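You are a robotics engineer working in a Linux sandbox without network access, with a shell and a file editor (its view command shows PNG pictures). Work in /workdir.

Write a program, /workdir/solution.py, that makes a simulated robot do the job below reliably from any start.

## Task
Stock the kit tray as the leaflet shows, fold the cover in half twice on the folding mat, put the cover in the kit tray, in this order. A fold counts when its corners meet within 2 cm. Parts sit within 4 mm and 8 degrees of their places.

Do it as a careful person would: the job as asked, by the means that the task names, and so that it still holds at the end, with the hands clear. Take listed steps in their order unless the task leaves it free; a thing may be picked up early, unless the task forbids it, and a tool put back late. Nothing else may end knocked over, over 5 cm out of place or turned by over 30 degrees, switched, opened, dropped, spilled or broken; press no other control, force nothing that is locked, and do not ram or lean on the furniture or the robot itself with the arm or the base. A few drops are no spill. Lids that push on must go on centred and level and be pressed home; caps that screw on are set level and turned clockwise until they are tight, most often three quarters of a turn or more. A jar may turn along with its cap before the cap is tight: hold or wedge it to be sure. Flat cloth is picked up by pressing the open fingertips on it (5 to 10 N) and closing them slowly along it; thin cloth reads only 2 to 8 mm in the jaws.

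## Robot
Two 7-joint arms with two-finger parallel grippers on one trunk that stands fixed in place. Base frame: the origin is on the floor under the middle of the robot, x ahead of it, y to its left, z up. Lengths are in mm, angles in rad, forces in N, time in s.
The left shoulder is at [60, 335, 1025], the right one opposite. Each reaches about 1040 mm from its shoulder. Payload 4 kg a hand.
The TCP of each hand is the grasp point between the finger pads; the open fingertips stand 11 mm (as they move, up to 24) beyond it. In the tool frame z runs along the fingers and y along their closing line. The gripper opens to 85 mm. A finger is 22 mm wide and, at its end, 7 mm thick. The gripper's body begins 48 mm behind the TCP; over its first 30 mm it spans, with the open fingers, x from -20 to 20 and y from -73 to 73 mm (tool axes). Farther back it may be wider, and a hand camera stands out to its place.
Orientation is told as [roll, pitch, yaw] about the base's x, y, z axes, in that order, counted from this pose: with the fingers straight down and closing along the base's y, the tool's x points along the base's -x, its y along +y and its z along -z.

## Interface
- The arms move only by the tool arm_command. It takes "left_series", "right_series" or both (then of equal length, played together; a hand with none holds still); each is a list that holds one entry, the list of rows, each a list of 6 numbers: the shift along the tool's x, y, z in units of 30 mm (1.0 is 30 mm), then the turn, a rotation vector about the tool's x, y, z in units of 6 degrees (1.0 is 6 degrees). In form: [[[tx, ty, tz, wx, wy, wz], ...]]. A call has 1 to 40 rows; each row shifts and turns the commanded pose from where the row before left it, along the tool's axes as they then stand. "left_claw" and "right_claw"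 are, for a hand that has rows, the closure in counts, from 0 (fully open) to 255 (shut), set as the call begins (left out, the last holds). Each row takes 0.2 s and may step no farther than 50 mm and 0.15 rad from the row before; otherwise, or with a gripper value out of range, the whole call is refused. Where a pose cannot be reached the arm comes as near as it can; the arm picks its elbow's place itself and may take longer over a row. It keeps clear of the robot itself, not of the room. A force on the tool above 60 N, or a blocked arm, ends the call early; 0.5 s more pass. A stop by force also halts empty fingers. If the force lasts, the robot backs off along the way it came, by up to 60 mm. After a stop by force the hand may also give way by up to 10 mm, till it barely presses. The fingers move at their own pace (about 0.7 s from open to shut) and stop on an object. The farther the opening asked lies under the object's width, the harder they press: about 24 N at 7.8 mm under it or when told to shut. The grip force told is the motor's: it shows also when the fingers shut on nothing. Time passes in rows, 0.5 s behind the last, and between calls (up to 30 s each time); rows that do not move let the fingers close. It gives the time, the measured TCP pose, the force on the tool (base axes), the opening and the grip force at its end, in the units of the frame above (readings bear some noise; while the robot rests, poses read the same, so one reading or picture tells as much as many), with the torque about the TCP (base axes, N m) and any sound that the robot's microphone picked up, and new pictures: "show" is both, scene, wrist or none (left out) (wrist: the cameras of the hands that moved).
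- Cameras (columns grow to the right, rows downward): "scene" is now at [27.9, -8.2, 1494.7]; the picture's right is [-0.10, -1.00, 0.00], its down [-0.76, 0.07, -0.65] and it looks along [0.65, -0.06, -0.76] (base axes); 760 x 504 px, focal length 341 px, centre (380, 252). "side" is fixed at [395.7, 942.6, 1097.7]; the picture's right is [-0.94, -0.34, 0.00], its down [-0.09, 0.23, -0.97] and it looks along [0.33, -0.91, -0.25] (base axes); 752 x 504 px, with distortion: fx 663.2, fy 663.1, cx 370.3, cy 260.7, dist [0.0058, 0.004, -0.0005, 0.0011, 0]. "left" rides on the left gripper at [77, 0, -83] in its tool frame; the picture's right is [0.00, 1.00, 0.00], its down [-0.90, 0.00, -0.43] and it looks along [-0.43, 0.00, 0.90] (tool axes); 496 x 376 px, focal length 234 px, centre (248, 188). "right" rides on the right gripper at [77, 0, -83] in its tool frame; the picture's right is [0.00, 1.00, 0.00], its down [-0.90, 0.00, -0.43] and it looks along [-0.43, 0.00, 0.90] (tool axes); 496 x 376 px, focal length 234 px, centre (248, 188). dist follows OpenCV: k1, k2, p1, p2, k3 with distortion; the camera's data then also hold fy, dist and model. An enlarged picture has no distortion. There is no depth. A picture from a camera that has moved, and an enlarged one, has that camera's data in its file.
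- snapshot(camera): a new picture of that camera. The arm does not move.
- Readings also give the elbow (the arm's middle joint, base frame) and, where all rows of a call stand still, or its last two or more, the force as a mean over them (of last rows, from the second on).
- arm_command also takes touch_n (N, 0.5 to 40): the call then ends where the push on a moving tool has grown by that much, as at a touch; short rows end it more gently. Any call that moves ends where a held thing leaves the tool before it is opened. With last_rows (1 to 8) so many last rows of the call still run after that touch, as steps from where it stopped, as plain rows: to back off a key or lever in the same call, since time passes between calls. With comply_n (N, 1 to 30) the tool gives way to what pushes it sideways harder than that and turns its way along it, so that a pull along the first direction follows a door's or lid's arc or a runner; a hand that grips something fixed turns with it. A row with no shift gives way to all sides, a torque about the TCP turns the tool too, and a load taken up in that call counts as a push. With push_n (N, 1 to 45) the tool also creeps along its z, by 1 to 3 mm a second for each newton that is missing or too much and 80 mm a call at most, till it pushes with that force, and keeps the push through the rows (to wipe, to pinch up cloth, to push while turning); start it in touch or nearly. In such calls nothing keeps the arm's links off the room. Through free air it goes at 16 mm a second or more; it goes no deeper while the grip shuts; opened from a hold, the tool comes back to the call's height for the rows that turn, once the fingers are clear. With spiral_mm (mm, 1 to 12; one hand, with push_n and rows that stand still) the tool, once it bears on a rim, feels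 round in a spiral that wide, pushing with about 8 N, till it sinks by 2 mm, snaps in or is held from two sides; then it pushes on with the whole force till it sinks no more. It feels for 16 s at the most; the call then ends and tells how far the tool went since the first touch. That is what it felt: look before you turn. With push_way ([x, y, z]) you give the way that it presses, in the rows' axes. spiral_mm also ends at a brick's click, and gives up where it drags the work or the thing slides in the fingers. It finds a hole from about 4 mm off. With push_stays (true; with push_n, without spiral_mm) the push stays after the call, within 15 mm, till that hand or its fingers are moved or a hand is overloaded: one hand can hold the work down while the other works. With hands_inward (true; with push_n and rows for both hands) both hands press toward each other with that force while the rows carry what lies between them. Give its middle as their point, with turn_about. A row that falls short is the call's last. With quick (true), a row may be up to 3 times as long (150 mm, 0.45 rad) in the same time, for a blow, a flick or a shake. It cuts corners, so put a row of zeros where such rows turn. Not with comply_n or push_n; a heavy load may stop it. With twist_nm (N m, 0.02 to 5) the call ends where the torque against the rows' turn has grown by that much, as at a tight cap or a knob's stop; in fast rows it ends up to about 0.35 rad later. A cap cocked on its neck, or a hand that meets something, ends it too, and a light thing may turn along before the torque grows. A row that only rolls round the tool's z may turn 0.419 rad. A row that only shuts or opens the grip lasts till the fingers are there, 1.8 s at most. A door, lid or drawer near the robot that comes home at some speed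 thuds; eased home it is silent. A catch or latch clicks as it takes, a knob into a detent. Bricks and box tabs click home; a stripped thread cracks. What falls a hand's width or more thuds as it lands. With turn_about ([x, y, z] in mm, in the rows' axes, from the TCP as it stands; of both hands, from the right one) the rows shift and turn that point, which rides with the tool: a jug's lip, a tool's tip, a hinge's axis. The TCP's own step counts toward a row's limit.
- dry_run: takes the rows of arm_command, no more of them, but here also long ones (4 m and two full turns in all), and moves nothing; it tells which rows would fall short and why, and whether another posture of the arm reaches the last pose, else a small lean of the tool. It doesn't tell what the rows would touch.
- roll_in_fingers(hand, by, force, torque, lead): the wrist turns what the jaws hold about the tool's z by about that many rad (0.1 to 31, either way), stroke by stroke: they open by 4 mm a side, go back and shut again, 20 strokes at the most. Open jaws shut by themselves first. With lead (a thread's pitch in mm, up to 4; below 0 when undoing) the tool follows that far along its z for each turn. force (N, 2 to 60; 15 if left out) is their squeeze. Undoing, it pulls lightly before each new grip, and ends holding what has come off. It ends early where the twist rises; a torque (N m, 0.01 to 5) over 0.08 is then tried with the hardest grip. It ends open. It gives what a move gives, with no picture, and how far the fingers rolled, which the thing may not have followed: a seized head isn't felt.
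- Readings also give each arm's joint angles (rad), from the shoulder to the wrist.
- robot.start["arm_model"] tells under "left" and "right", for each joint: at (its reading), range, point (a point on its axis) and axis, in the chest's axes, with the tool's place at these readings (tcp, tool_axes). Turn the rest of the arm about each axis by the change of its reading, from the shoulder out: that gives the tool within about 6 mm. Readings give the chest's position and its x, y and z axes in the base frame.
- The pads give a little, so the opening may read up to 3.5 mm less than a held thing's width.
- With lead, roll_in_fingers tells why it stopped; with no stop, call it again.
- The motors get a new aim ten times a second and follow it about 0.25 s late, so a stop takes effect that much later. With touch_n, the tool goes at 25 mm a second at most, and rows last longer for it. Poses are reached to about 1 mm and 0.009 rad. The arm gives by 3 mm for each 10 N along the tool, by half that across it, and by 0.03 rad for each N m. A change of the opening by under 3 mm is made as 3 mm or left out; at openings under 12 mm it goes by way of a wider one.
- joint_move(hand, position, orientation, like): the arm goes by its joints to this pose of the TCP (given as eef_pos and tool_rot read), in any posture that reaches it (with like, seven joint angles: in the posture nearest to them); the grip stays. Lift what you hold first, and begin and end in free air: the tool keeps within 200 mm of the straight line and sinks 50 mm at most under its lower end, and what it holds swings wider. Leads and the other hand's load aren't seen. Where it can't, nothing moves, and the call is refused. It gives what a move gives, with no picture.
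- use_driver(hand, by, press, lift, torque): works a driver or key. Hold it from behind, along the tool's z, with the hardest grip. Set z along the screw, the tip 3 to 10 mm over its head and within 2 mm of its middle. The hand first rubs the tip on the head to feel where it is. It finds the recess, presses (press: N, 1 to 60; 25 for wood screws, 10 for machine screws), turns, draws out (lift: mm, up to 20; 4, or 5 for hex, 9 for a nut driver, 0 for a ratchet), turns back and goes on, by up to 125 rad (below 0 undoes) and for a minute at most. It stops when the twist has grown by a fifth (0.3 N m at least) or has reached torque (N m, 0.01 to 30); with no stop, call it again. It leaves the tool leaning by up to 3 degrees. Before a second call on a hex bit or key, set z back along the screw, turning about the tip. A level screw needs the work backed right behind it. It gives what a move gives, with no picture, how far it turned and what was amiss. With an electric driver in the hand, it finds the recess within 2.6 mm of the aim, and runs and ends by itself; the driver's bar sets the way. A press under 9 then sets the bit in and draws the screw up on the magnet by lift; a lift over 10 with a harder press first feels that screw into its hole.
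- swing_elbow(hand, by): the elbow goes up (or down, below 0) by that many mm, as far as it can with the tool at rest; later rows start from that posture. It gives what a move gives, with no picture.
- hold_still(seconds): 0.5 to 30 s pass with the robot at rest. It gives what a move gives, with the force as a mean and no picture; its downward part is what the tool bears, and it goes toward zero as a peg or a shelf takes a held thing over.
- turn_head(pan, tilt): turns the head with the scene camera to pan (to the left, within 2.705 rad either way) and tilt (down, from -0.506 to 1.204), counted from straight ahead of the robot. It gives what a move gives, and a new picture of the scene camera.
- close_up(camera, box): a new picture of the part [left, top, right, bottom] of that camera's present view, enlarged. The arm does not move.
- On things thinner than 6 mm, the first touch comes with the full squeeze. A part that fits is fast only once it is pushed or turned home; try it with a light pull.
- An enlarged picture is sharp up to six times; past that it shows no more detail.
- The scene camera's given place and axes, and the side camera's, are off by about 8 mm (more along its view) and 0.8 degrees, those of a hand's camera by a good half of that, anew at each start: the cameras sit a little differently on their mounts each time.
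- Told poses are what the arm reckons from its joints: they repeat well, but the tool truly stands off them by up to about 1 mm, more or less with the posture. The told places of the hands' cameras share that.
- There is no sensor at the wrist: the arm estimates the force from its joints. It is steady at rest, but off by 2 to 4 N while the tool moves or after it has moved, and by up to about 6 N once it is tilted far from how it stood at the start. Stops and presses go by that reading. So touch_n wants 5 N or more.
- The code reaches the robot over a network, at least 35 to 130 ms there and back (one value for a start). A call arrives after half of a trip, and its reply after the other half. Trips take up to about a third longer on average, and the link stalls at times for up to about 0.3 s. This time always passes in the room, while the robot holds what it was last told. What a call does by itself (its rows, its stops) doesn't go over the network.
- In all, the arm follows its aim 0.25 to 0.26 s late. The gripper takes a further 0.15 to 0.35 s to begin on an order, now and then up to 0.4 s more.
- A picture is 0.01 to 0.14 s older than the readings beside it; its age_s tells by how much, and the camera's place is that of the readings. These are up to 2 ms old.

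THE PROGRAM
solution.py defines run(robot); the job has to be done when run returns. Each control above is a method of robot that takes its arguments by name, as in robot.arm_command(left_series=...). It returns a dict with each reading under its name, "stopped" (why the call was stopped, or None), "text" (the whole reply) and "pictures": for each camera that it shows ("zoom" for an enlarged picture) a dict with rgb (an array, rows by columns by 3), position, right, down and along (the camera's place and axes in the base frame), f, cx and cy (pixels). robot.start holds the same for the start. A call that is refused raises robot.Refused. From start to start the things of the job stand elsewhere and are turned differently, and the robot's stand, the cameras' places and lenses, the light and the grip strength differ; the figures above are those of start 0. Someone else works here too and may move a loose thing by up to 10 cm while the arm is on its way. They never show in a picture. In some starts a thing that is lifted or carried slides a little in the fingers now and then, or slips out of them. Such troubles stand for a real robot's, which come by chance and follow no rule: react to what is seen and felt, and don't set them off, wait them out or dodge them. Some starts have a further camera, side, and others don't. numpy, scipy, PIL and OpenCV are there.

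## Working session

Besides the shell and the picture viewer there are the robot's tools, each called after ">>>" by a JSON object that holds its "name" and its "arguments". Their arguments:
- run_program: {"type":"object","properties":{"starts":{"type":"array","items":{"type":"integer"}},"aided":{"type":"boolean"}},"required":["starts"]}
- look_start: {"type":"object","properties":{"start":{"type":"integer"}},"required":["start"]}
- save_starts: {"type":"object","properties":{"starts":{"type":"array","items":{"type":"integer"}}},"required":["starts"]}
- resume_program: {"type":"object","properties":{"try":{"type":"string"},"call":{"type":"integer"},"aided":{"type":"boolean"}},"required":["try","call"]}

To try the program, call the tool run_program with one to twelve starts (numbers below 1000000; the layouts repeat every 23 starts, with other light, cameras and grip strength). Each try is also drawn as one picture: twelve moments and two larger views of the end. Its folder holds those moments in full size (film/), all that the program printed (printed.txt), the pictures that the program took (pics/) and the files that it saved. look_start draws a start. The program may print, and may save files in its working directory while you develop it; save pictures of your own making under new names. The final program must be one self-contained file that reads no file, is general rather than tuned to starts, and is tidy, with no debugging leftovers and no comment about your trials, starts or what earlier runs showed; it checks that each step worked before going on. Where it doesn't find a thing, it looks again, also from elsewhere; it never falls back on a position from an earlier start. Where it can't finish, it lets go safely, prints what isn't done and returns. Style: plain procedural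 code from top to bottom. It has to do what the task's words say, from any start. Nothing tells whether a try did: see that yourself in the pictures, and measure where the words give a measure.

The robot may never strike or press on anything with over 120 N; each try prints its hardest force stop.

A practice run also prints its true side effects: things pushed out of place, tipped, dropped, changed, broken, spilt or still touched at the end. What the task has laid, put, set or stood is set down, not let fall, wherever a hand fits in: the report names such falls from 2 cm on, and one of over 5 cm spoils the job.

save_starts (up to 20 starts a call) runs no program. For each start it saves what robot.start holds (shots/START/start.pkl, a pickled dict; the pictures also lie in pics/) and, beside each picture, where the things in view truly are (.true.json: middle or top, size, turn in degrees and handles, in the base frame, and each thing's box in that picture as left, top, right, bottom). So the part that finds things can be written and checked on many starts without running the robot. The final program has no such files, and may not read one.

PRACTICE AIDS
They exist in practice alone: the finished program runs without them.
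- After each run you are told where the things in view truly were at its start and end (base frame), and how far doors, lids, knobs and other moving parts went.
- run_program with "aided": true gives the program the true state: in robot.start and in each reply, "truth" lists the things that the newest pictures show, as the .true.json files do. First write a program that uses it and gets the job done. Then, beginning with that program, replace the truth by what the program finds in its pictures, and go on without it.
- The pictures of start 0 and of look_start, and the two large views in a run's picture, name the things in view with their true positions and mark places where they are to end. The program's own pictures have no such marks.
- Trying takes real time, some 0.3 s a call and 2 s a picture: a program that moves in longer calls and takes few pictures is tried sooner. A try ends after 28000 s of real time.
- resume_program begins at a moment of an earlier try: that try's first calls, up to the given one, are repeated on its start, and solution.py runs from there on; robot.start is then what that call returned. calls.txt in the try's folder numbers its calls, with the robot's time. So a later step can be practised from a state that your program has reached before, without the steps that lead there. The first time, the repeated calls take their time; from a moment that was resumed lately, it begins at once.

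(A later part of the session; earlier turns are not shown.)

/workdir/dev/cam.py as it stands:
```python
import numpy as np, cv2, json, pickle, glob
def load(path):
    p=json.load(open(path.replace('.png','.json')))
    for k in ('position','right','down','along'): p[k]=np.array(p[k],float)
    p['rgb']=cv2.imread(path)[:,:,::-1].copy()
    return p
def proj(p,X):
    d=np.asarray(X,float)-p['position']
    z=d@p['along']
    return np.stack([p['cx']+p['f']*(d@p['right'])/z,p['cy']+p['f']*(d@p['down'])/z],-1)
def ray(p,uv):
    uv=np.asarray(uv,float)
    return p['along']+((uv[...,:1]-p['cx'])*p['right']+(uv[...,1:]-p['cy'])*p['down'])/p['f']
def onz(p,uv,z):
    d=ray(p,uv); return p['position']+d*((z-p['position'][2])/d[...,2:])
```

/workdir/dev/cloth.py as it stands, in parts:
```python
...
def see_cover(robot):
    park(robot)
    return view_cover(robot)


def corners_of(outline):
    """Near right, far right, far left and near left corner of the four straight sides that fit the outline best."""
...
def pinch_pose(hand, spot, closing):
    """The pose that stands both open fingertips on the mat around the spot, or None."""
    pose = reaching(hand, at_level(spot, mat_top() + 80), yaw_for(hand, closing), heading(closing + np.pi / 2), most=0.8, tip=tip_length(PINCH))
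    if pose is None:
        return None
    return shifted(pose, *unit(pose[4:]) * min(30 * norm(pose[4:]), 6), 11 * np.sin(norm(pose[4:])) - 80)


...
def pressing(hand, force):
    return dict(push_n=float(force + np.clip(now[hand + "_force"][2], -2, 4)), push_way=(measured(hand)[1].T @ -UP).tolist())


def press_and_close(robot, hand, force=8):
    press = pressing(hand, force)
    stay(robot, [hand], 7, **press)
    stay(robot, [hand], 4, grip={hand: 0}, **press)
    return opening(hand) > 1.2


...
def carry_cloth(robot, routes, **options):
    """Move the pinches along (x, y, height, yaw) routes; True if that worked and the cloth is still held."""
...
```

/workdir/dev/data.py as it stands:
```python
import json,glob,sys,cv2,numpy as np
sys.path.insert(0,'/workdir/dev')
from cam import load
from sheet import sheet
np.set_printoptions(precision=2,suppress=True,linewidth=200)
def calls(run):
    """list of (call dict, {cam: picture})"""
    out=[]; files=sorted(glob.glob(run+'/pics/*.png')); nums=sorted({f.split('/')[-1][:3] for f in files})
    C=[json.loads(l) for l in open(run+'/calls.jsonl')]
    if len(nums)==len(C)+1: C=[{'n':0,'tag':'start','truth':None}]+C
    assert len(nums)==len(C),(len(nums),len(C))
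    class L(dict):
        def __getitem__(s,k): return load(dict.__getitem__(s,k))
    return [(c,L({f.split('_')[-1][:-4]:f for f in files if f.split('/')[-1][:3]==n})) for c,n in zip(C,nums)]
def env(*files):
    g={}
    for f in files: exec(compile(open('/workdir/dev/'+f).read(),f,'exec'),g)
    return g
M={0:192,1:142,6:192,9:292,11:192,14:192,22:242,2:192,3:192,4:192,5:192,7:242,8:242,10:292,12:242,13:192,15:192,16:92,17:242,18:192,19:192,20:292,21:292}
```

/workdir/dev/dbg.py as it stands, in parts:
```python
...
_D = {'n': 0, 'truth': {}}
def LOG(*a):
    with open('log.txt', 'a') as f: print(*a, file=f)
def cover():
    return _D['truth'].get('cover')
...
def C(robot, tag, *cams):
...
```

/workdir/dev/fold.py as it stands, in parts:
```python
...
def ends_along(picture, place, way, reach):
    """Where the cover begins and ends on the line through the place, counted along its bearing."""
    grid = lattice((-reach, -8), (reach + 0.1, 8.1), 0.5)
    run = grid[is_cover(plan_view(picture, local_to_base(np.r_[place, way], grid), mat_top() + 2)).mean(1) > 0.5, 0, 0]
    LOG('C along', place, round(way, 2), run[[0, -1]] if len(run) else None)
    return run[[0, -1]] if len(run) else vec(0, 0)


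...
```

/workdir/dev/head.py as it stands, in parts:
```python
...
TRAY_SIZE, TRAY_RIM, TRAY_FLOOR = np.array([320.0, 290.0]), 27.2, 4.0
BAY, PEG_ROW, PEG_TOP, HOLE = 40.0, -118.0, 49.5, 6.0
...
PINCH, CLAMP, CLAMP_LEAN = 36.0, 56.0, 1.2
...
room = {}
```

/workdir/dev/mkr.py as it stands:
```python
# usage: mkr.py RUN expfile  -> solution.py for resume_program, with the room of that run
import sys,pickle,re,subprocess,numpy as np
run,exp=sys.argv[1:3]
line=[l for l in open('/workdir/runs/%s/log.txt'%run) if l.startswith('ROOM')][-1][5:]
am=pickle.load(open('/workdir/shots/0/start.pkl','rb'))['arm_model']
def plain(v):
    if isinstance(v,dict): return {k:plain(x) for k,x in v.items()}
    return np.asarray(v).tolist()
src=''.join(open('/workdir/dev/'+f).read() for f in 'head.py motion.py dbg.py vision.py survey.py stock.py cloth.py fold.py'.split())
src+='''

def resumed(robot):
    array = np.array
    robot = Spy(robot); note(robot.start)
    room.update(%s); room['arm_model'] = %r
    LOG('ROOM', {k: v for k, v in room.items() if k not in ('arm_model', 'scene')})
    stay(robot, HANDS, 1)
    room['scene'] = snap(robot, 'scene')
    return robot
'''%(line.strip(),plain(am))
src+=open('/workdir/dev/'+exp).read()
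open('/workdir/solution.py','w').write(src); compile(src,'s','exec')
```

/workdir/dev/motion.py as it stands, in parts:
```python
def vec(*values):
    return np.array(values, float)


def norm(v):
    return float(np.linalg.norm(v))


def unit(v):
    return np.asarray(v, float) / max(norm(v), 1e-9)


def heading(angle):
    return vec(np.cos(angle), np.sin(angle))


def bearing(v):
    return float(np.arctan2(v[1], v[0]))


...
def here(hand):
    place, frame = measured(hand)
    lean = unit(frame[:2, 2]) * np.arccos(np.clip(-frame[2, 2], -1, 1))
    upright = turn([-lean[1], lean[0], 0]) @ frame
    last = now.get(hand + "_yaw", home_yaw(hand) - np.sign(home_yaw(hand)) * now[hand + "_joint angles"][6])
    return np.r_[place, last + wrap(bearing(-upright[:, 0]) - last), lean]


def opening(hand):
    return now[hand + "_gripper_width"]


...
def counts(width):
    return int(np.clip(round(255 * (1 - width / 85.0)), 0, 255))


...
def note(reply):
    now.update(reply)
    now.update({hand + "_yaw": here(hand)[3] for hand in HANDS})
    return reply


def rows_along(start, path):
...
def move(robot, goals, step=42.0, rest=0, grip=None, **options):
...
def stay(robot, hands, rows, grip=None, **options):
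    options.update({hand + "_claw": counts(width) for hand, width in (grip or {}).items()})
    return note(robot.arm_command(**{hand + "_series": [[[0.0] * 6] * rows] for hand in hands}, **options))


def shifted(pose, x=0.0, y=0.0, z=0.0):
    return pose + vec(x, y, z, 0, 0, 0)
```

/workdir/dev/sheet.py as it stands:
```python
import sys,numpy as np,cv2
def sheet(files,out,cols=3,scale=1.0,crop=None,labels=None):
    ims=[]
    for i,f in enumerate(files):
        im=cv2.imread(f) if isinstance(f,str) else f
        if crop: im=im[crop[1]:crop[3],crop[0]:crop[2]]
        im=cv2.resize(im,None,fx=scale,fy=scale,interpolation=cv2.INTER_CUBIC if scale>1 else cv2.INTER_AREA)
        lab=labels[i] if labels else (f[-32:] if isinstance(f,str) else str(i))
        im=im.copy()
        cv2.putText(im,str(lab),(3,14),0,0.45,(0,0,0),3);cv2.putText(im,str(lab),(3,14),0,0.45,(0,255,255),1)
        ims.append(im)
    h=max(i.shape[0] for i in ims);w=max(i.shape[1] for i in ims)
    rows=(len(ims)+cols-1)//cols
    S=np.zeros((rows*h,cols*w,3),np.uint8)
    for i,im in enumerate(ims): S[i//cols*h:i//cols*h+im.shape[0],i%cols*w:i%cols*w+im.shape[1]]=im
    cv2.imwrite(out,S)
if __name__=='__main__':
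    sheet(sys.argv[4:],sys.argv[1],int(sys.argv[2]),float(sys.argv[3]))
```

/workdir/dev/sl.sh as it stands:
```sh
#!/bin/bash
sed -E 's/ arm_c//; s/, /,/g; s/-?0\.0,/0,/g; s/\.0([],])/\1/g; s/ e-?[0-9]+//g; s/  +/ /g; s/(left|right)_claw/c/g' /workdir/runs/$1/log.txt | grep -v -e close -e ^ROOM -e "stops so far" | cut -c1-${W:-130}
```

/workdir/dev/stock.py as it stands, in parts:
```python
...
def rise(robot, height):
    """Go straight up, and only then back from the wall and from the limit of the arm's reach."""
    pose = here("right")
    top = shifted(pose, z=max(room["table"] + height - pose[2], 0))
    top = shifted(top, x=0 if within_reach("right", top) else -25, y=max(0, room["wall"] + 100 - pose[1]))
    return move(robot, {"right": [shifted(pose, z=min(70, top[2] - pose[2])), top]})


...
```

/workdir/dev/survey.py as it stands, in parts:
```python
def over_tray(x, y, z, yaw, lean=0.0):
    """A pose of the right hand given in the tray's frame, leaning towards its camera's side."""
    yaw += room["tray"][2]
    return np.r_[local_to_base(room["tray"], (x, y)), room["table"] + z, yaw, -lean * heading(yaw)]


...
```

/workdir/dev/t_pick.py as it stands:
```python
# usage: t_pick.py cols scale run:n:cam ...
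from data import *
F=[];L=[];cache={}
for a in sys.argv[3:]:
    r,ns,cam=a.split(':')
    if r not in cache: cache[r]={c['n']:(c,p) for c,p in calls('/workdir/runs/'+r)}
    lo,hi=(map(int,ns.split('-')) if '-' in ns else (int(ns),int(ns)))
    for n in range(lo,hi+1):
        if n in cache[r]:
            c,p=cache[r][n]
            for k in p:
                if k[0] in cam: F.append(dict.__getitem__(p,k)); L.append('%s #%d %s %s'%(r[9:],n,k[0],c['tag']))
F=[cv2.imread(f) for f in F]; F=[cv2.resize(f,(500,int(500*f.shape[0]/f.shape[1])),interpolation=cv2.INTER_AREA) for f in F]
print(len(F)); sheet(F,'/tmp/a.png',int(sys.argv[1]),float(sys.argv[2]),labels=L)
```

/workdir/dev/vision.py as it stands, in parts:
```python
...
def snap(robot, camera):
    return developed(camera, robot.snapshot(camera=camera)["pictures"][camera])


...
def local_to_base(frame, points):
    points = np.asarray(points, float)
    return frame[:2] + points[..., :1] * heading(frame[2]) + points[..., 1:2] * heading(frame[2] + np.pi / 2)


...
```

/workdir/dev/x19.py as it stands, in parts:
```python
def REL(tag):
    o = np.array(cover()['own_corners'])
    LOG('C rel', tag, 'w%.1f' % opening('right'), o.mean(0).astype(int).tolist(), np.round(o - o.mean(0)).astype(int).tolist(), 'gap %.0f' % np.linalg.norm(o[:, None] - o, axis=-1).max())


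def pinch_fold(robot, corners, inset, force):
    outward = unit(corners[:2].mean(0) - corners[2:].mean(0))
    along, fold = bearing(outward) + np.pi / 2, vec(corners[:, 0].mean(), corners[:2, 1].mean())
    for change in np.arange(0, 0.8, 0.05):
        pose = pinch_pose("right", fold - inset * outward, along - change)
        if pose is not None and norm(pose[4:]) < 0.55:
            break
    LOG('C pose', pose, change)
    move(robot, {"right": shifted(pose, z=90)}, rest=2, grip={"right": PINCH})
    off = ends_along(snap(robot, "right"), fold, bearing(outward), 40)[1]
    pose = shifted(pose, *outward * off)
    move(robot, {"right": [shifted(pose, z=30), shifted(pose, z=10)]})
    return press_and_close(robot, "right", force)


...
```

>>> {"name": "resume_program", "arguments": {"try": "038_start34", "call": 133, "aided": true}}

```text
start 34: the program ran to its end; ended at 312 s after 22 calls; force stops 0; side effects: none; picture: runs/040_start34/film.png
truly, at the start (base frame, mm): thread spool middle [510.0, -126.0, 773.0], turned -164.0 degrees; webbing coil middle [669.0, -123.0, 752.0], turned 0.0 degrees; piping reel middle [588.0, -147.0, 752.0], turned -96.0 degrees; webbing coil middle [564.0, -449.0, 752.0], turned 155.0 degrees; piping reel middle [559.0, -267.0, 752.0], turned -110.0 degrees; tack box middle [578.0, -564.0, 762.0], turned -10.0 degrees; cover middle [675.0, 274.0, 764.0], its own corners [[758.0, 306.0, 743.0], [704.0, 183.0, 743.0], [708.0, 241.0, 784.0], [574.0, 354.0, 743.0]], 23% lying open; folding mat top [718.0, 192.0, 742.0], turned -90.0 degrees; kit tray top [818.0, -348.0, 744.0], turned -90.0 degrees; kit tray middle [778.0, -348.0, 765.0], turned -90.0 degrees
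truly, at the end (base frame, mm): thread spool middle [510.0, -126.0, 773.0], turned -164.0 degrees; webbing coil middle [669.0, -123.0, 752.0], turned 0.0 degrees; piping reel middle [588.0, -147.0, 752.0], turned -96.0 degrees; webbing coil middle [564.0, -449.0, 752.0], turned 155.0 degrees; piping reel middle [559.0, -267.0, 752.0], turned -110.0 degrees; tack box middle [578.0, -564.0, 762.0], turned -10.0 degrees; cover middle [811.0, -344.0, 748.0], its own corners [[722.0, -263.0, 750.0], [716.0, -254.0, 745.0], [716.0, -253.0, 747.0], [726.0, -252.0, 748.0]], 25% lying open; folding mat top [718.0, 192.0, 742.0], turned -90.0 degrees; kit tray top [818.0, -348.0, 744.0], turned -90.0 degrees; kit tray middle [778.0, -348.0, 765.0], turned -90.0 degrees
```

```bash
cd /workdir; d=$(ls -d runs/* | tail -1); grep -E "^C (rel|pose|along)|!|joint" $d/log.txt | cut -c1-200; cd dev; python t_pick.py 4 0.8 $(basename $d):7-40:rz
```

```text
#4 282.6 joint hand=right position=[430.0, -300.0, 1001.2395255046004] orientation=[0, 0, 3.141592653589793] like=[0.0, 0.25, 0.0, 1.75, 0.0, 1.15, 0.0] |r [430.1, -299.9, 1001.5] r[0.0, 0.0, -3.14] F
C rel start w36.4 [694, 167, 744] [[4, 4, 1], [-6, -4, -2], [-4, -4, 0], [6, 4, 0]] gap 13
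C pose [780.89 -28.59 768.89  -1.7    0.07   0.52] 0.15000000000000002
C along [781.8  -32.07] -1.55 [-40.    3.5]
C rel pinched w2.4 [693, 159, 746] [[2, -9, 3], [-5, 2, -3], [-4, 1, -1], [7, 5, 1]] gap 15
C rel low w2.0 [691, 106, 746] [[2, -10, 3], [-5, 2, -3], [-4, 2, -1], [7, 5, 1]] gap 16
C rel in w2.0 [720, -256, 747] [[2, -8, 2], [-4, 2, -3], [-4, 3, -1], [6, 3, 1]] gap 13
C rel end w85.2 [720, -255, 747] [[2, -8, 2], [-4, 2, -2], [-4, 2, 0], [6, 4, 0]] gap 12
7
```

View /tmp/a.png

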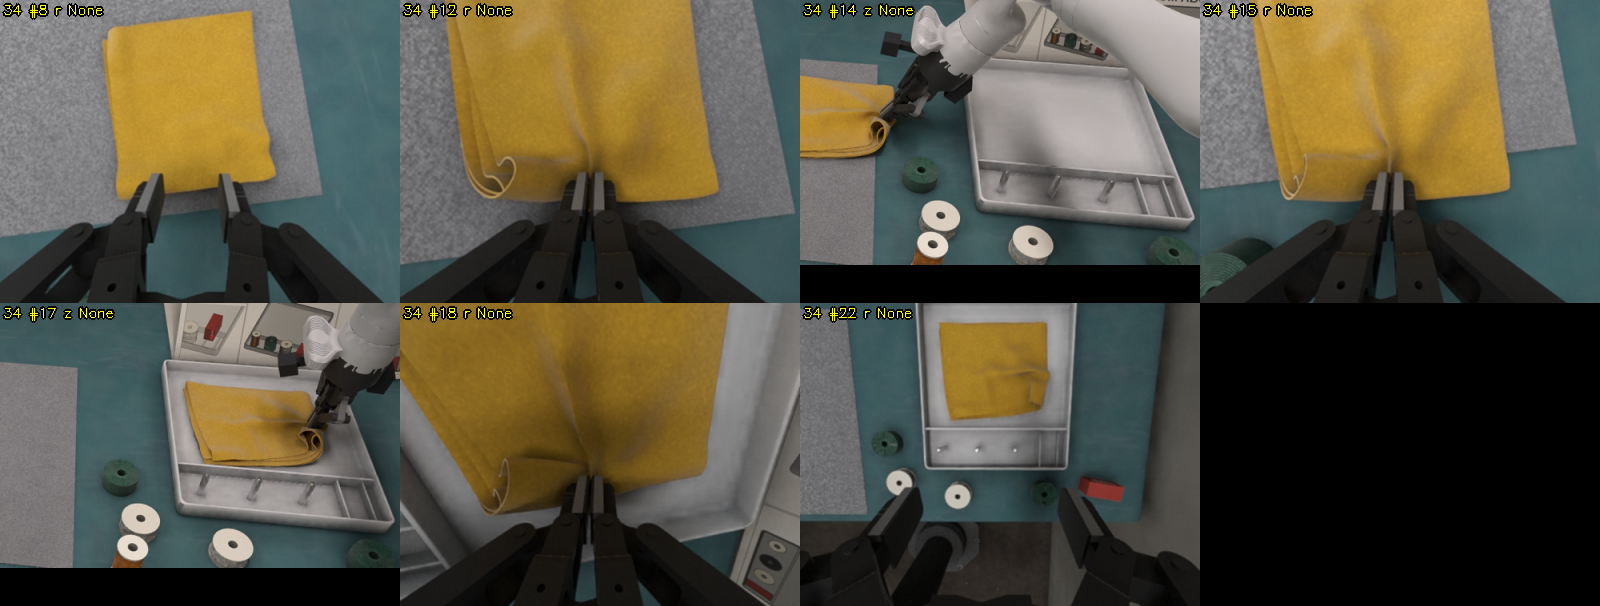

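```bash
cd /workdir
python - <<'E'
s=open('dev/x19.py').read()
s=s.replace('''    return press_and_close(robot, "right", force)
''','''    press, last = pressing("right", force), pose
    stay(robot, ["right"], 7, **press)
    REL('pressed')
    for jaws in JAWS * vec(2 / 3, 1 / 3, 0):
        step = shifted(pose, *-heading(along - change) * (JAWS - jaws) / 2 * KEEP)
        note(robot.arm_command(right_series=[rows_along(last, [step, step])], right_claw=counts(jaws), **press))
        last = step; REL('step')
    stay(robot, ["right"], 2, **press)
''').replace('grip={"right": PINCH})','grip={"right": JAWS})')
s+='JAWS, KEEP = 36, 1.0\n'
open('dev/x19.py','w').write(s)
E
python dev/mkr.py 038_start34 x19.py
```

```text
(no output)
```

>>> {"name": "resume_program", "arguments": {"try": "038_start34", "call": 133, "aided": true}}

```text
start 34: the program ran to its end; ended at 309 s after 25 calls; force stops 0; side effects: none; picture: runs/041_start34/film.png
truly, at the start (base frame, mm): thread spool middle [510.0, -126.0, 773.0], turned -164.0 degrees; webbing coil middle [669.0, -123.0, 752.0], turned 0.0 degrees; piping reel middle [588.0, -147.0, 752.0], turned -96.0 degrees; webbing coil middle [564.0, -449.0, 752.0], turned 155.0 degrees; piping reel middle [559.0, -267.0, 752.0], turned -110.0 degrees; tack box middle [578.0, -564.0, 762.0], turned -10.0 degrees; cover middle [675.0, 274.0, 764.0], its own corners [[758.0, 306.0, 743.0], [704.0, 183.0, 743.0], [708.0, 241.0, 784.0], [574.0, 354.0, 743.0]], 23% lying open; folding mat top [718.0, 192.0, 742.0], turned -90.0 degrees; kit tray top [818.0, -348.0, 744.0], turned -90.0 degrees; kit tray middle [778.0, -348.0, 765.0], turned -90.0 degrees
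truly, at the end (base frame, mm): thread spool middle [510.0, -126.0, 773.0], turned -164.0 degrees; webbing coil middle [669.0, -123.0, 752.0], turned 0.0 degrees; piping reel middle [588.0, -147.0, 752.0], turned -96.0 degrees; webbing coil middle [564.0, -449.0, 752.0], turned 155.0 degrees; piping reel middle [559.0, -267.0, 752.0], turned -110.0 degrees; tack box middle [578.0, -564.0, 762.0], turned -10.0 degrees; cover middle [780.0, 71.0, 745.0], its own corners [[698.0, 170.0, 748.0], [689.0, 164.0, 743.0], [690.0, 163.0, 745.0], [700.0, 171.0, 745.0]], 26% lying open; folding mat top [718.0, 192.0, 742.0], turned -90.0 degrees; kit tray top [818.0, -348.0, 744.0], turned -90.0 degrees; kit tray middle [778.0, -348.0, 765.0], turned -90.0 degrees
```

```bash
cd /workdir; d=$(ls -d runs/* | tail -1); W=150 dev/sl.sh $(basename $d) | grep -E "^C (rel|pose|along)|!|push"; cd dev; python t_pick.py 4 0.8 $(basename $d):7-40:rz
```

```text
C rel start w36.4 [694,167,744] [[4,4,1],[-6,-4,-2],[-4,-4,0],[6,4,0]] gap 13
C pose [781.05 -28.59 768.89 -1.7 0.06 0.52] 0.15000000000000002
C along [781.97 -32.07] -1.55 [-40. 4.]
#10 290.1 7 push_n=9.1 |r [782.1,-33.1,769.4] r[0,0.52,-1.7] F[-1.7,-3.2,8.2] w36.7
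C rel pressed w36.7 [694,166,744] [[4,3,1],[-5,-4,-2],[-4,-4,0],[6,4,0]] gap 14
#11 291.5 2 c=183 push_n=9.1 |r [775.6,-32.3,770.4] r[0,0.53,-1.69] F[-3.6,-3.8,11.4] w22.4
C rel step w22.4 [694,166,744] [[4,3,1],[-5,-4,-2],[-4,-4,0],[6,4,0]] gap 14
#12 292.5 2 c=219 push_n=9.1 |r [770.1,-31.5,770.5] r[0,0.52,-1.7] F[-4.3,-3.7,11.7] w9.5
C rel step w9.5 [694,166,745] [[4,3,2],[-5,-4,-2],[-4,-4,0],[6,4,0]] gap 14
#13 293.4 2 c=255 push_n=9.1 |r [766.1,-30.8,770.2] r[0.01,0.53,-1.69] F[1.6,-1.2,6.9] w0.0
C rel step w0.0 [694,166,745] [[4,3,2],[-5,-4,-2],[-4,-4,0],[6,4,0]] gap 14
#14 294.4 2 push_n=9.1 |r [766.3,-30.8,770.2] r[0.01,0.53,-1.69] F[1.5,-1.1,8] w0.0
C rel pinched w0.0 [694,166,745] [[4,3,2],[-5,-4,-2],[-4,-4,0],[6,4,0]] gap 14
 ! stopped in row 6 (right hand): the held thing left the tool; the commanded pose is now the measured one
C rel low w0.0 [694,167,745] [[4,3,3],[-5,-3,-2],[-4,-4,0],[6,4,0]] gap 13
C rel in w0.0 [694,167,745] [[4,3,3],[-5,-3,-2],[-4,-4,0],[6,4,0]] gap 13
C rel end w85.2 [694,167,745] [[4,3,3],[-5,-3,-2],[-4,-4,0],[6,4,0]] gap 13
7
```

View /tmp/a.png

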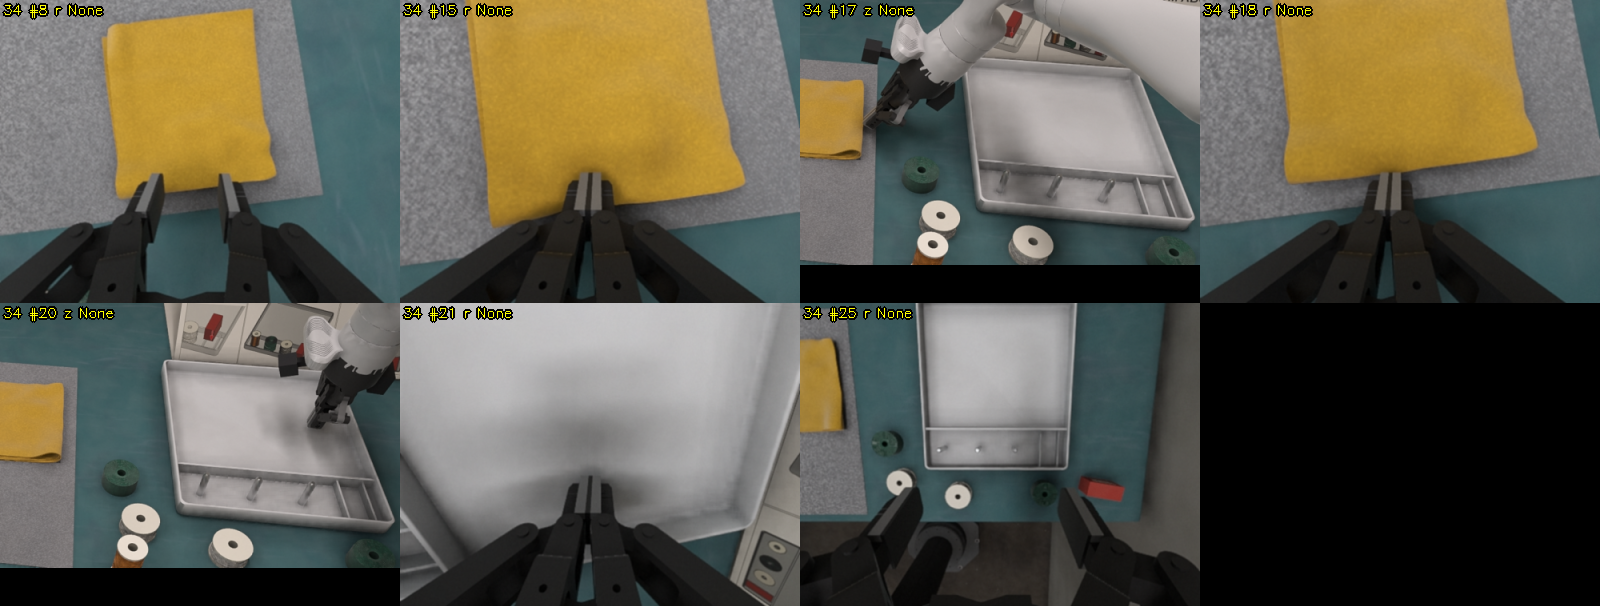

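```bash
cd /workdir
cat > dev/x19.py <<'E'


def REL(tag):
    o = np.array(cover()['own_corners']); _D.setdefault('o0', o)
    d = o - _D['o0']
    LOG('C rel', tag, 'w%.1f' % opening(HAND), d[1].round().tolist(), np.round(d - d[1]).astype(int).tolist(), 'gap %.0f' % np.linalg.norm(o[:, None] - o, axis=-1).max())


def pinch_fold(robot, corners, inset, force):
    outward = unit(corners[:2].mean(0) - corners[2:].mean(0))
    along, fold = bearing(outward) + np.pi / 2, vec(corners[:, 0].mean(), corners[:2, 1].mean())
    for change in np.arange(0, 0.8, 0.05):
        pose = pinch_pose(HAND, fold - inset * outward, along + TURN - change)
        if pose is not None and norm(pose[4:]) < MOST:
            break
    LOG('C pose', pose, change)
    move(robot, {HAND: shifted(pose, z=90)}, rest=2, grip={HAND: JAWS})
    off = ends_along(snap(robot, HAND), fold, bearing(outward), 40)[1]
    pose = shifted(pose, *outward * off)
    if PIN:
        pin = pinch_pose('left', corners[3] + 30 * outward + PIN * heading(along), along + np.pi / 2)
        move(robot, {'left': [shifted(pin, z=90), shifted(pin, z=12)]}, grip={'left': 0})
        stay(robot, ['left'], 7, push_stays=True, **pressing('left', 6)); REL('pinned')
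    move(robot, {HAND: [shifted(pose, z=30), shifted(pose, z=10)]})
    press_and_close(robot, HAND, force); REL('closed')
    if PIN:
        move(robot, {'left': shifted(here('left'), z=100)})


def run(robot):
    robot = resumed(robot)
    corners = corners_of(see_cover(robot)); C(robot, 'packet'); REL('start')
    pinch_fold(robot, corners, INSET, 8)
    C(robot, 'gathered', HAND); REL('pinched')
    rim, start = TRAY_SIZE[1] / 2, here(HAND)
    yaw = start[3]
    route = [(*local_to_base(room["tray"], (BAY - 4, y)), height, yaw)
             for y, height in ((rim + 50, 42), (rim - 30, 42), (rim - 110, 25), (-62, 16), (-82, 14))]
    move(robot, {HAND: [shifted(start, z=12), shifted(start, y=-50, z=12)]}, step=8)
    C(robot, 'low', HAND); REL('low')
    if HAND == 'left': return
    carry_cloth(robot, {"right": route}, step=15); REL('in')
    stay(robot, ["right"], 3, grip={"right": 26})
    rise(robot, 150)
    move(robot, {'right': over_tray(-120, 0, 300, -np.pi, 0.3)}, rest=2, grip={'right': 85})
    C(robot, 'end', 'right'); REL('end')


HAND, JAWS, TURN, MOST, PIN, INSET = 'right', 36, 0, 0.55, 30, 9
E
python dev/mkr.py 038_start34 x19.py
```

```text
(no output)
```

>>> {"name": "resume_program", "arguments": {"try": "038_start34", "call": 133, "aided": true}}

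```text
start 34: the program ran to its end; ended at 318 s after 22 calls; force stops 0; side effects: none; picture: runs/042_start34/film.png
truly, at the start (base frame, mm): thread spool middle [510.0, -126.0, 773.0], turned -164.0 degrees; webbing coil middle [669.0, -123.0, 752.0], turned 0.0 degrees; piping reel middle [588.0, -147.0, 752.0], turned -96.0 degrees; webbing coil middle [564.0, -449.0, 752.0], turned 155.0 degrees; piping reel middle [559.0, -267.0, 752.0], turned -110.0 degrees; tack box middle [578.0, -564.0, 762.0], turned -10.0 degrees; cover middle [675.0, 274.0, 764.0], its own corners [[758.0, 306.0, 743.0], [704.0, 183.0, 743.0], [708.0, 241.0, 784.0], [574.0, 354.0, 743.0]], 23% lying open; folding mat top [718.0, 192.0, 742.0], turned -90.0 degrees; kit tray top [818.0, -348.0, 744.0], turned -90.0 degrees; kit tray middle [778.0, -348.0, 765.0], turned -90.0 degrees
truly, at the end (base frame, mm): thread spool middle [510.0, -126.0, 773.0], turned -164.0 degrees; webbing coil middle [669.0, -123.0, 752.0], turned 0.0 degrees; piping reel middle [588.0, -147.0, 752.0], turned -96.0 degrees; webbing coil middle [564.0, -449.0, 752.0], turned 155.0 degrees; piping reel middle [559.0, -267.0, 752.0], turned -110.0 degrees; tack box middle [578.0, -564.0, 762.0], turned -10.0 degrees; cover middle [812.0, -342.0, 748.0], its own corners [[724.0, -253.0, 749.0], [718.0, -253.0, 745.0], [718.0, -252.0, 747.0], [728.0, -243.0, 747.0]], 25% lying open; folding mat top [718.0, 192.0, 742.0], turned -90.0 degrees; kit tray top [818.0, -348.0, 744.0], turned -90.0 degrees; kit tray middle [778.0, -348.0, 765.0], turned -90.0 degrees
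```

```bash
cd /workdir; d=$(ls -d runs/* | tail -1); W=150 dev/sl.sh $(basename $d) | grep -E "^C (rel|pose|along)|!|push"; sed -i "s/^HAND, JAWS.*/HAND, JAWS, TURN, MOST, PIN, INSET = 'left', 36, 0.4, 0.75, 0, 14/" dev/x19.py; python dev/mkr.py 038_start34 x19.py
```

```text
C rel start w36.4 [0,0,0] [[0,0,0],[0,0,0],[0,0,0],[0,0,0]] gap 13
C pose [780.88 -28.59 768.89 -1.7 0.07 0.52] 0.15000000000000002
C along [781.79 -32.07] -1.55 [-40. 4.]
#10 292.6 7 push_stays=True push_n=6.8 |l [717.6,145.1,770.4] r[0,0,-3.13] F[-2.4,0.3,5.8] w0.0
C rel pinned w36.4 [0,0,0] [[-1,0,4],[0,0,0],[0,0,-1],[0,1,0]] gap 14
#12 295.7 7 push_n=7.9 |r [781.8,-33,769.6] r[0,0.52,-1.71] F[-0.1,-3.1,7.9] w36.7
#13 301.8 4 push_n=7.9 c=255 |r [782.1,-31,769.9] r[0,0.53,-1.7] F[0,-2,7.9] w2.0
C rel pinched w2.0 [0,-1,0] [[-2,-9,3],[0,0,0],[0,1,0],[0,1,1]] gap 14
C rel low w2.0 [0,-51,0] [[-1,-11,3],[0,0,0],[0,0,0],[1,1,1]] gap 15
C rel in w2.0 [29,-417,2] [[-4,-11,1],[0,0,0],[-1,1,0],[0,1,1]] gap 14
C rel end w85.2 [29,-417,2] [[-4,-8,1],[0,0,0],[-1,2,0],[-1,3,0]] gap 14
```

>>> {"name": "resume_program", "arguments": {"try": "038_start34", "call": 133, "aided": true}}

```text
start 34: the program ran to its end; ended at 299 s after 14 calls; force stops 0; side effects: wkit cover is still touched; picture: runs/043_start34/film.png
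truly, at the start (base frame, mm): thread spool middle [510.0, -126.0, 773.0], turned -164.0 degrees; webbing coil middle [669.0, -123.0, 752.0], turned 0.0 degrees; piping reel middle [588.0, -147.0, 752.0], turned -96.0 degrees; webbing coil middle [564.0, -449.0, 752.0], turned 155.0 degrees; piping reel middle [559.0, -267.0, 752.0], turned -110.0 degrees; tack box middle [578.0, -564.0, 762.0], turned -10.0 degrees; cover middle [675.0, 274.0, 764.0], its own corners [[758.0, 306.0, 743.0], [704.0, 183.0, 743.0], [708.0, 241.0, 784.0], [574.0, 354.0, 743.0]], 23% lying open; folding mat top [718.0, 192.0, 742.0], turned -90.0 degrees; kit tray top [818.0, -348.0, 744.0], turned -90.0 degrees; kit tray middle [778.0, -348.0, 765.0], turned -90.0 degrees
truly, at the end (base frame, mm): thread spool middle [510.0, -126.0, 773.0], turned -164.0 degrees; webbing coil middle [669.0, -123.0, 752.0], turned 0.0 degrees; piping reel middle [588.0, -147.0, 752.0], turned -96.0 degrees; webbing coil middle [564.0, -449.0, 752.0], turned 155.0 degrees; piping reel middle [559.0, -267.0, 752.0], turned -110.0 degrees; tack box middle [578.0, -564.0, 762.0], turned -10.0 degrees; cover middle [781.0, 31.0, 747.0], its own corners [[699.0, 114.0, 747.0], [697.0, 135.0, 743.0], [698.0, 135.0, 745.0], [710.0, 139.0, 750.0]], 25% lying open; folding mat top [718.0, 192.0, 742.0], turned -90.0 degrees; kit tray top [818.0, -348.0, 744.0], turned -90.0 degrees; kit tray middle [778.0, -348.0, 765.0], turned -90.0 degrees
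```

```bash
cd /workdir; d=$(ls -d runs/* | tail -1); W=150 dev/sl.sh $(basename $d) | grep -E "^C (rel|pose|along)|!|push"; sed -i "s/^HAND, JAWS.*/HAND, JAWS, TURN, MOST, PIN, INSET = 'right', 24, 0, 0.55, 0, 9/" dev/x19.py; python dev/mkr.py 038_start34 x19.py
```

```text
C rel start w36.0 [0,0,0] [[0,0,0],[0,0,0],[0,0,0],[0,0,0]] gap 13
C pose [780.53 -15.68 768.92 2. 0.16 -0.35] 0.0
C along [781.97 -32.07] -1.55 [-40. -0.5]
#10 290.8 7 push_n=8.5 |l [781.3,-15.4,770.6] r[0,0.38,2] F[-2.6,0.8,7.9] w36.0
#11 296.9 4 push_n=8.5 c=255 |l [781.1,-17.2,771] r[0,0.39,1.99] F[-2.4,-0.2,8.3] w2.7
C rel pinched w2.7 [0,-1,0] [[-3,-10,3],[0,0,0],[-1,1,0],[0,-1,2]] gap 13
C rel low w1.5 [8,-29,0] [[-8,-29,1],[0,0,0],[0,1,0],[2,-3,5]] gap 27
```

>>> {"name": "resume_program", "arguments": {"try": "038_start34", "call": 133, "aided": true}}

```text
start 34: the program ran to its end; ended at 308 s after 19 calls; force stops 0; side effects: none; picture: runs/044_start34/film.png
truly, at the start (base frame, mm): thread spool middle [510.0, -126.0, 773.0], turned -164.0 degrees; webbing coil middle [669.0, -123.0, 752.0], turned 0.0 degrees; piping reel middle [588.0, -147.0, 752.0], turned -96.0 degrees; webbing coil middle [564.0, -449.0, 752.0], turned 155.0 degrees; piping reel middle [559.0, -267.0, 752.0], turned -110.0 degrees; tack box middle [578.0, -564.0, 762.0], turned -10.0 degrees; cover middle [675.0, 274.0, 764.0], its own corners [[758.0, 306.0, 743.0], [704.0, 183.0, 743.0], [708.0, 241.0, 784.0], [574.0, 354.0, 743.0]], 23% lying open; folding mat top [718.0, 192.0, 742.0], turned -90.0 degrees; kit tray top [818.0, -348.0, 744.0], turned -90.0 degrees; kit tray middle [778.0, -348.0, 765.0], turned -90.0 degrees
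truly, at the end (base frame, mm): thread spool middle [510.0, -126.0, 773.0], turned -164.0 degrees; webbing coil middle [669.0, -123.0, 752.0], turned 0.0 degrees; piping reel middle [588.0, -147.0, 752.0], turned -96.0 degrees; webbing coil middle [564.0, -449.0, 752.0], turned 155.0 degrees; piping reel middle [559.0, -267.0, 752.0], turned -110.0 degrees; tack box middle [578.0, -564.0, 762.0], turned -10.0 degrees; cover middle [780.0, 70.0, 745.0], its own corners [[698.0, 169.0, 747.0], [689.0, 164.0, 743.0], [690.0, 163.0, 745.0], [700.0, 171.0, 745.0]], 26% lying open; folding mat top [718.0, 192.0, 742.0], turned -90.0 degrees; kit tray top [818.0, -348.0, 744.0], turned -90.0 degrees; kit tray middle [778.0, -348.0, 765.0], turned -90.0 degrees
```

```bash
cd /workdir; d=$(ls -d runs/* | tail -1); W=150 dev/sl.sh $(basename $d) | grep -E "^C (rel|pose|along)|!|push"; cd dev; python t_pick.py 4 0.7 042_start34:9-40:r 043_start34:9-40:l 044_start34:9-40:r
```

```text
C rel start w36.4 [0,0,0] [[0,0,0],[0,0,0],[0,0,0],[0,0,0]] gap 13
C pose [781.05 -28.59 768.89 -1.7 0.06 0.52] 0.15000000000000002
C along [781.97 -32.07] -1.55 [-40. 3.5]
#10 290.0 7 push_n=9.2 |r [781.9,-32.1,769.9] r[0,0.53,-1.69] F[-0.7,-2,8.7] w24.8
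#11 292.6 4 push_n=9.2 c=255 |r [784.4,-32.3,769.9] r[0.01,0.53,-1.69] F[0.5,-2,9] w0.0
C rel pinched w0.0 [0,0,0] [[-1,-3,1],[0,0,0],[0,0,0],[0,0,0]] gap 13
C rel low w0.0 [0,0,0] [[-1,-3,1],[0,0,0],[0,0,0],[0,0,0]] gap 13
C rel in w0.0 [0,0,0] [[-1,-3,1],[0,0,0],[0,0,0],[0,0,0]] gap 13
C rel end w85.2 [0,0,0] [[-1,-3,1],[0,0,0],[0,0,0],[0,0,0]] gap 13
8
```

View /tmp/a.png

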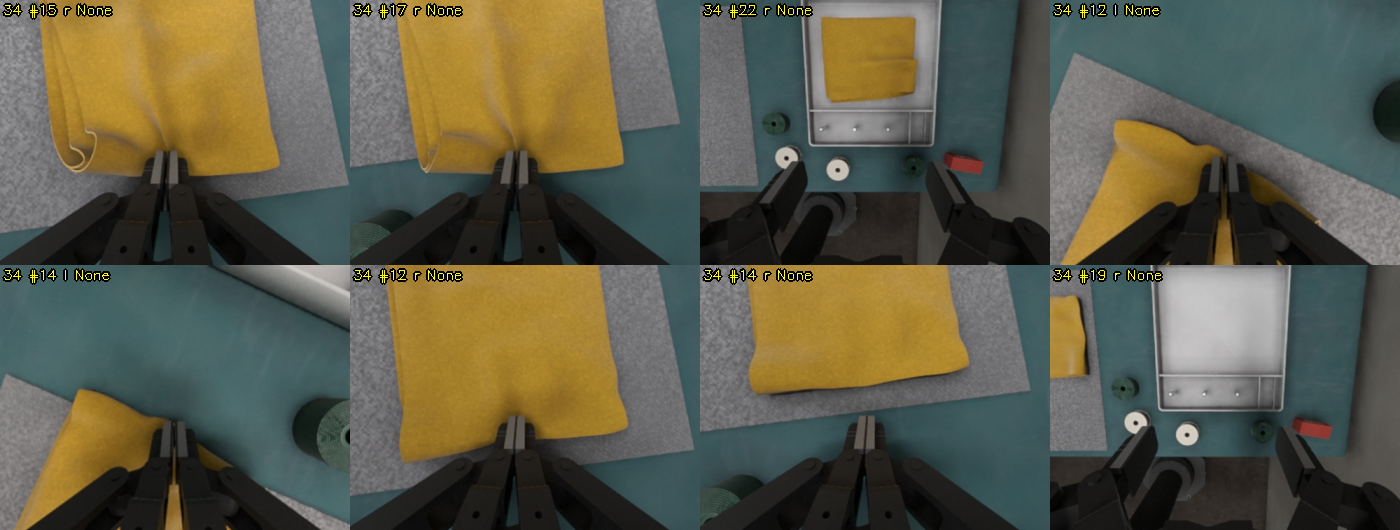

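```bash
cd /workdir
grep -E "^C rel" runs/042_start34/log.txt; sed -i 's/-e close /-e " close " /' dev/sl.sh; cd dev; python t_pick.py 3 1.0 042_start34:8-15:r
```

```text
C rel start w36.4 [0.0, 0.0, 0.0] [[0, 0, 0], [0, 0, 0], [0, 0, 0], [0, 0, 0]] gap 13
C rel pinned w36.4 [0.0, 0.0, 0.0] [[-1, 0, 4], [0, 0, 0], [0, 0, -1], [0, 1, 0]] gap 14
C rel closed w2.0 [0.0, -1.0, 0.0] [[-1, -1, 7], [0, 0, 0], [0, 1, -1], [0, 2, 0]] gap 15
C rel pinched w2.0 [0.0, -1.0, 0.0] [[-2, -9, 3], [0, 0, 0], [0, 1, 0], [0, 1, 1]] gap 14
C rel low w2.0 [0.0, -51.0, 0.0] [[-1, -11, 3], [0, 0, 0], [0, 0, 0], [1, 1, 1]] gap 15
C rel in w2.0 [29.0, -417.0, 2.0] [[-4, -11, 1], [0, 0, 0], [-1, 1, 0], [0, 1, 1]] gap 14
C rel end w85.2 [29.0, -417.0, 2.0] [[-4, -8, 1], [0, 0, 0], [-1, 2, 0], [-1, 3, 0]] gap 14
2
```

View /workdir/runs/042_start34/film.png

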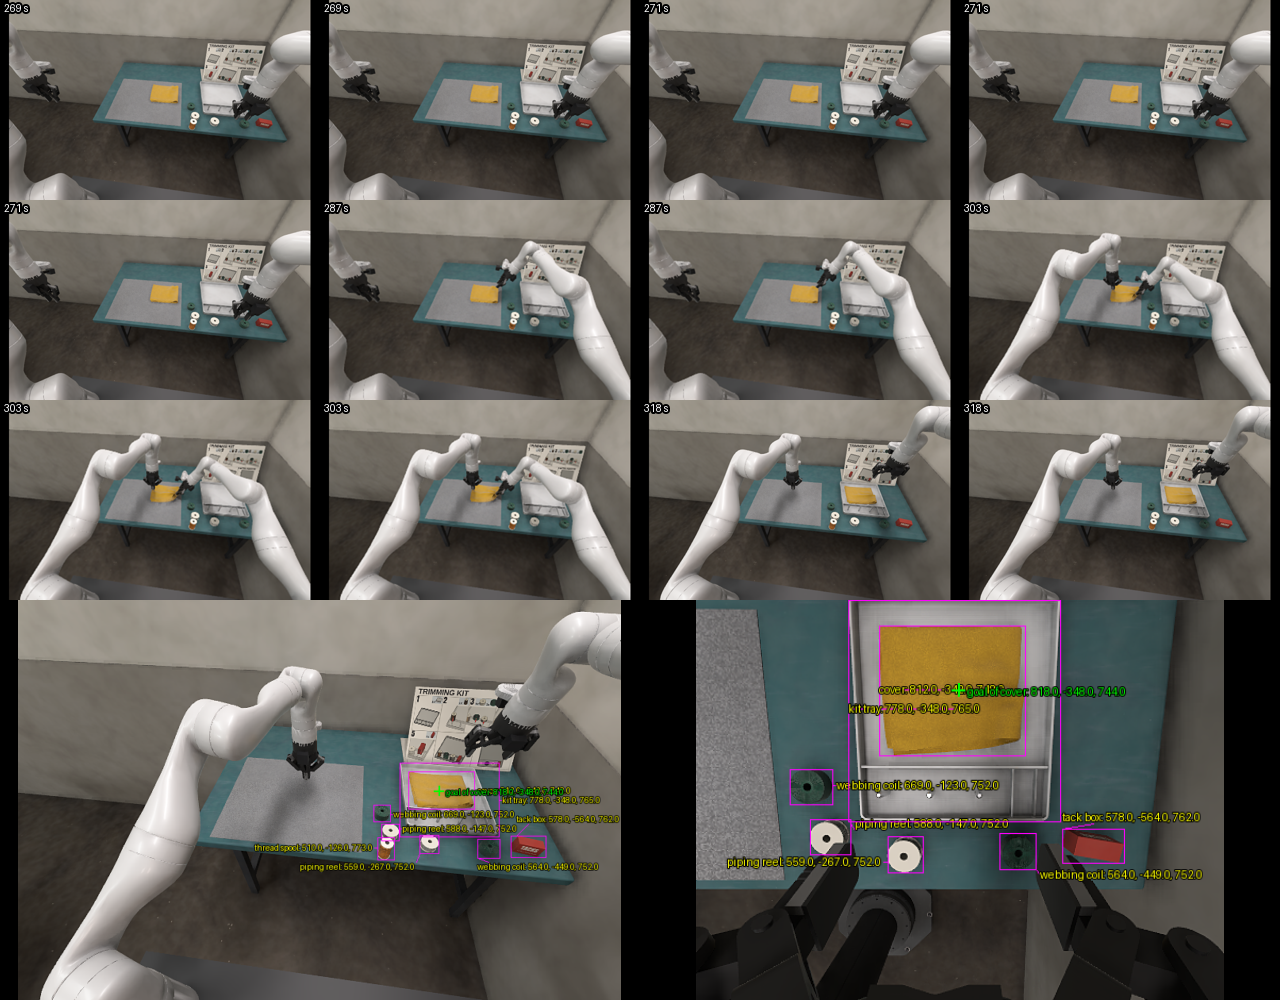

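```bash
cd /workdir; cat > dev/t_fold.py <<'E'
import sys,glob,re,numpy as np
def pts(l): return np.array(eval(re.search(r'\[\[.*?\]\]',l).group(0)),float)
for pat in sys.argv[1:]:
  for d in sorted(glob.glob('/workdir/runs/%s*'%pat)):
    try: L=open(d+'/log.txt').read().split('\n')
    except OSError: continue
    n=0
    for l in L:
        if l.startswith('== spread'): n+=1
        if l.startswith('C flat'):
            o=pts(l); c=o.mean(0)
            idx=[int(np.argmax((o-c)[:,:2]@w)) for w in ((-1,-1),(1,-1),(1,1),(-1,1))]  # NR FR FL NL
            o=o[idx]; ref=np.array([(-174,-207),(174,-207),(174,207),(-174,207)])
            q=o[:,:2]-c[:2]; a=np.arctan2((ref[:,0]*q[:,1]-ref[:,1]*q[:,0]).sum(),(ref*q).sum())
            e=q@np.array([[np.cos(a),-np.sin(a)],[np.sin(a),np.cos(a)]])-ref
            print('\n'+d[14:].replace('_start','/'),'n%d'%(n-1),'flat',' '.join('%d,%d,%d'%(*r,z-743) for r,z in zip(e,o[:,2])),end=''); n=0
        f=lambda v:'%d,%d,%d'%tuple(v)
        if l.startswith('C strip'):
            o=pts(l)[idx]; print(' | strip R',f(o[1]-o[0]),'L',f(o[2]-o[3]),end='')
        if l.startswith(('C packet','C end')):
            o=pts(l)[idx]; print(' |',l[2:5],' '.join(f(p-o[0]) for p in o[1:]),'gap %d'%np.linalg.norm(o[:,None]-o,axis=-1).max(),end='')
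print()
E
python dev/t_fold.py 032 036 038
```

```text
Traceback (most recent call last):
  File "/workdir/dev/t_fold.py", line 19, in <module>
    o=pts(l)[idx]; print(' | strip R',f(o[1]-o[0]),'L',f(o[2]-o[3]),end='')
             ^^^
NameError: name 'idx' is not defined. Did you mean: 'id'?
```

```bash
cd /workdir; grep -c "^C flat" runs/032*/log.txt | head -3; python dev/t_fold.py 036 038
```

```text
runs/032_start1/log.txt:0
runs/032_start10/log.txt:0
runs/032_start13/log.txt:0

036/26 n5 flat 5,-5,9 -18,25,17 9,-10,0 3,-10,0 | strip R 14,4,-16 L -2,10,0
036/26 n2 flat 0,-1,8 -5,13,15 4,-5,11 2,-6,0 | strip R 11,9,-17 L 3,11,-6
036/29 n5 flat -2,-1,0 0,8,3 0,-5,15 2,-1,0 | strip R 10,9,1 L 14,5,-13 | pac 2,-4,2 9,12,3 5,-6,7 gap 18 | end 2,-7,2 11,-1,6 8,-20,8 gap 22
036/30 n4 flat 2,3,1 4,8,6 -6,-16,20 0,5,0 | strip R 6,-3,-1 L 1,-5,-1 | pac 9,14,0 9,12,2 6,11,7 gap 16 | end 8,5,1 11,4,3 7,-4,7 gap 12
036/34 n4 flat 8,-1,0 -11,14,6 1,-11,9 1,-1,7 | strip R 0,17,-7 L 13,2,0 | pac 4,-11,6 -9,-1,18 -20,-17,29 gap 39 | end 1,-16,3 -14,-15,16 -23,-29,25 gap 44
036/47 n3 flat 0,-3,4 -5,6,14 2,0,9 3,-3,11 | strip R 11,1,-15 L 3,8,-7 | pac 1,-5,1 8,13,2 9,1,15 gap 19 | end -1,-11,2 4,-5,5 5,-24,14 gap 28
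038/27 n6 flat -2,3,0 7,6,0 -5,-11,11 0,2,7 | strip R 4,-3,-1 L 4,-11,-3 | pac 3,5,0 11,-4,13 1,-4,16 gap 18
038/28 n3 flat -4,-1,0 0,6,0 -1,-2,13 5,-2,0 | strip R 2,3,-1 L 2,11,-7 | pac -3,-8,1 4,7,0 4,-8,5 gap 16
038/29 n5 flat -4,0,8 3,3,0 0,-2,14 1,0,5 | strip R 2,4,-3 L 4,8,-4 | pac 1,-1,2 -1,8,3 -8,-19,6 gap 28
038/32 n2 flat 5,0,4 -5,5,0 -1,-5,13 1,0,0 | strip R 6,-2,-5 L 11,-4,-7 | pac 7,3,2 6,4,3 3,3,6 gap 7
038/34 n3 flat 0,0,4 1,5,14 0,-8,7 -2,2,0 | strip R 4,-4,-3 L 1,-6,-2 | pac 1,-1,2 11,7,2 10,8,3 gap 13
038/39 n4 flat 8,4,10 -3,2,15 -2,-7,14 -1,0,0 | strip R 10,-14,-16 L 1,-5,-2 | pac 1,1,11 14,10,8 11,11,9 gap 18
038/43 n7 flat -1,0,2 -6,16,14 0,-6,1 8,-9,11 | strip R 14,7,-14 L 0,14,-15 | pac 4,-5,13 10,6,10 10,-25,16 gap 31
038/47 n4 flat 7,3,9 -6,3,18 -1,-5,13 0,-2,0 | strip R 12,-10,-18 L 2,1,-1 | pac 0,0,5 -4,6,7 -8,-4,4 gap 11
```

```bash
cd /workdir; for s in 28 32 34 39 47 43; do grep -E "^C flat" runs/038_start$s/log.txt | cut -c1-14; done; cd dev; python - <<'E'
from data import *
F=[];L=[]
for s in (32,34,39,47):
    cs=list(calls('/workdir/runs/038_start%d'%s))
    f=[(c,p) for c,p in cs if c['tag']=='fold 1'][:2]
    z=[(c,p) for c,p in cs if c['n']<f[0][0]['n'] and 'zoom' in p][-1]
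    im=cv2.imread(dict.__getitem__(z[1],'zoom')); print(im.shape); F.append(cv2.resize(im,(800,int(800*im.shape[0]/im.shape[1])),interpolation=cv2.INTER_AREA)); L.append(str(s))
sheet(F,'/tmp/a.png',2,1.0,labels=L)
E
```

```text
C flat #80 35.
C flat #61 36.
C flat #86 35.
C flat #99 36.
C flat #110 36
C flat #176 36
(504, 760, 3)
(504, 760, 3)
(504, 760, 3)
(504, 760, 3)
```

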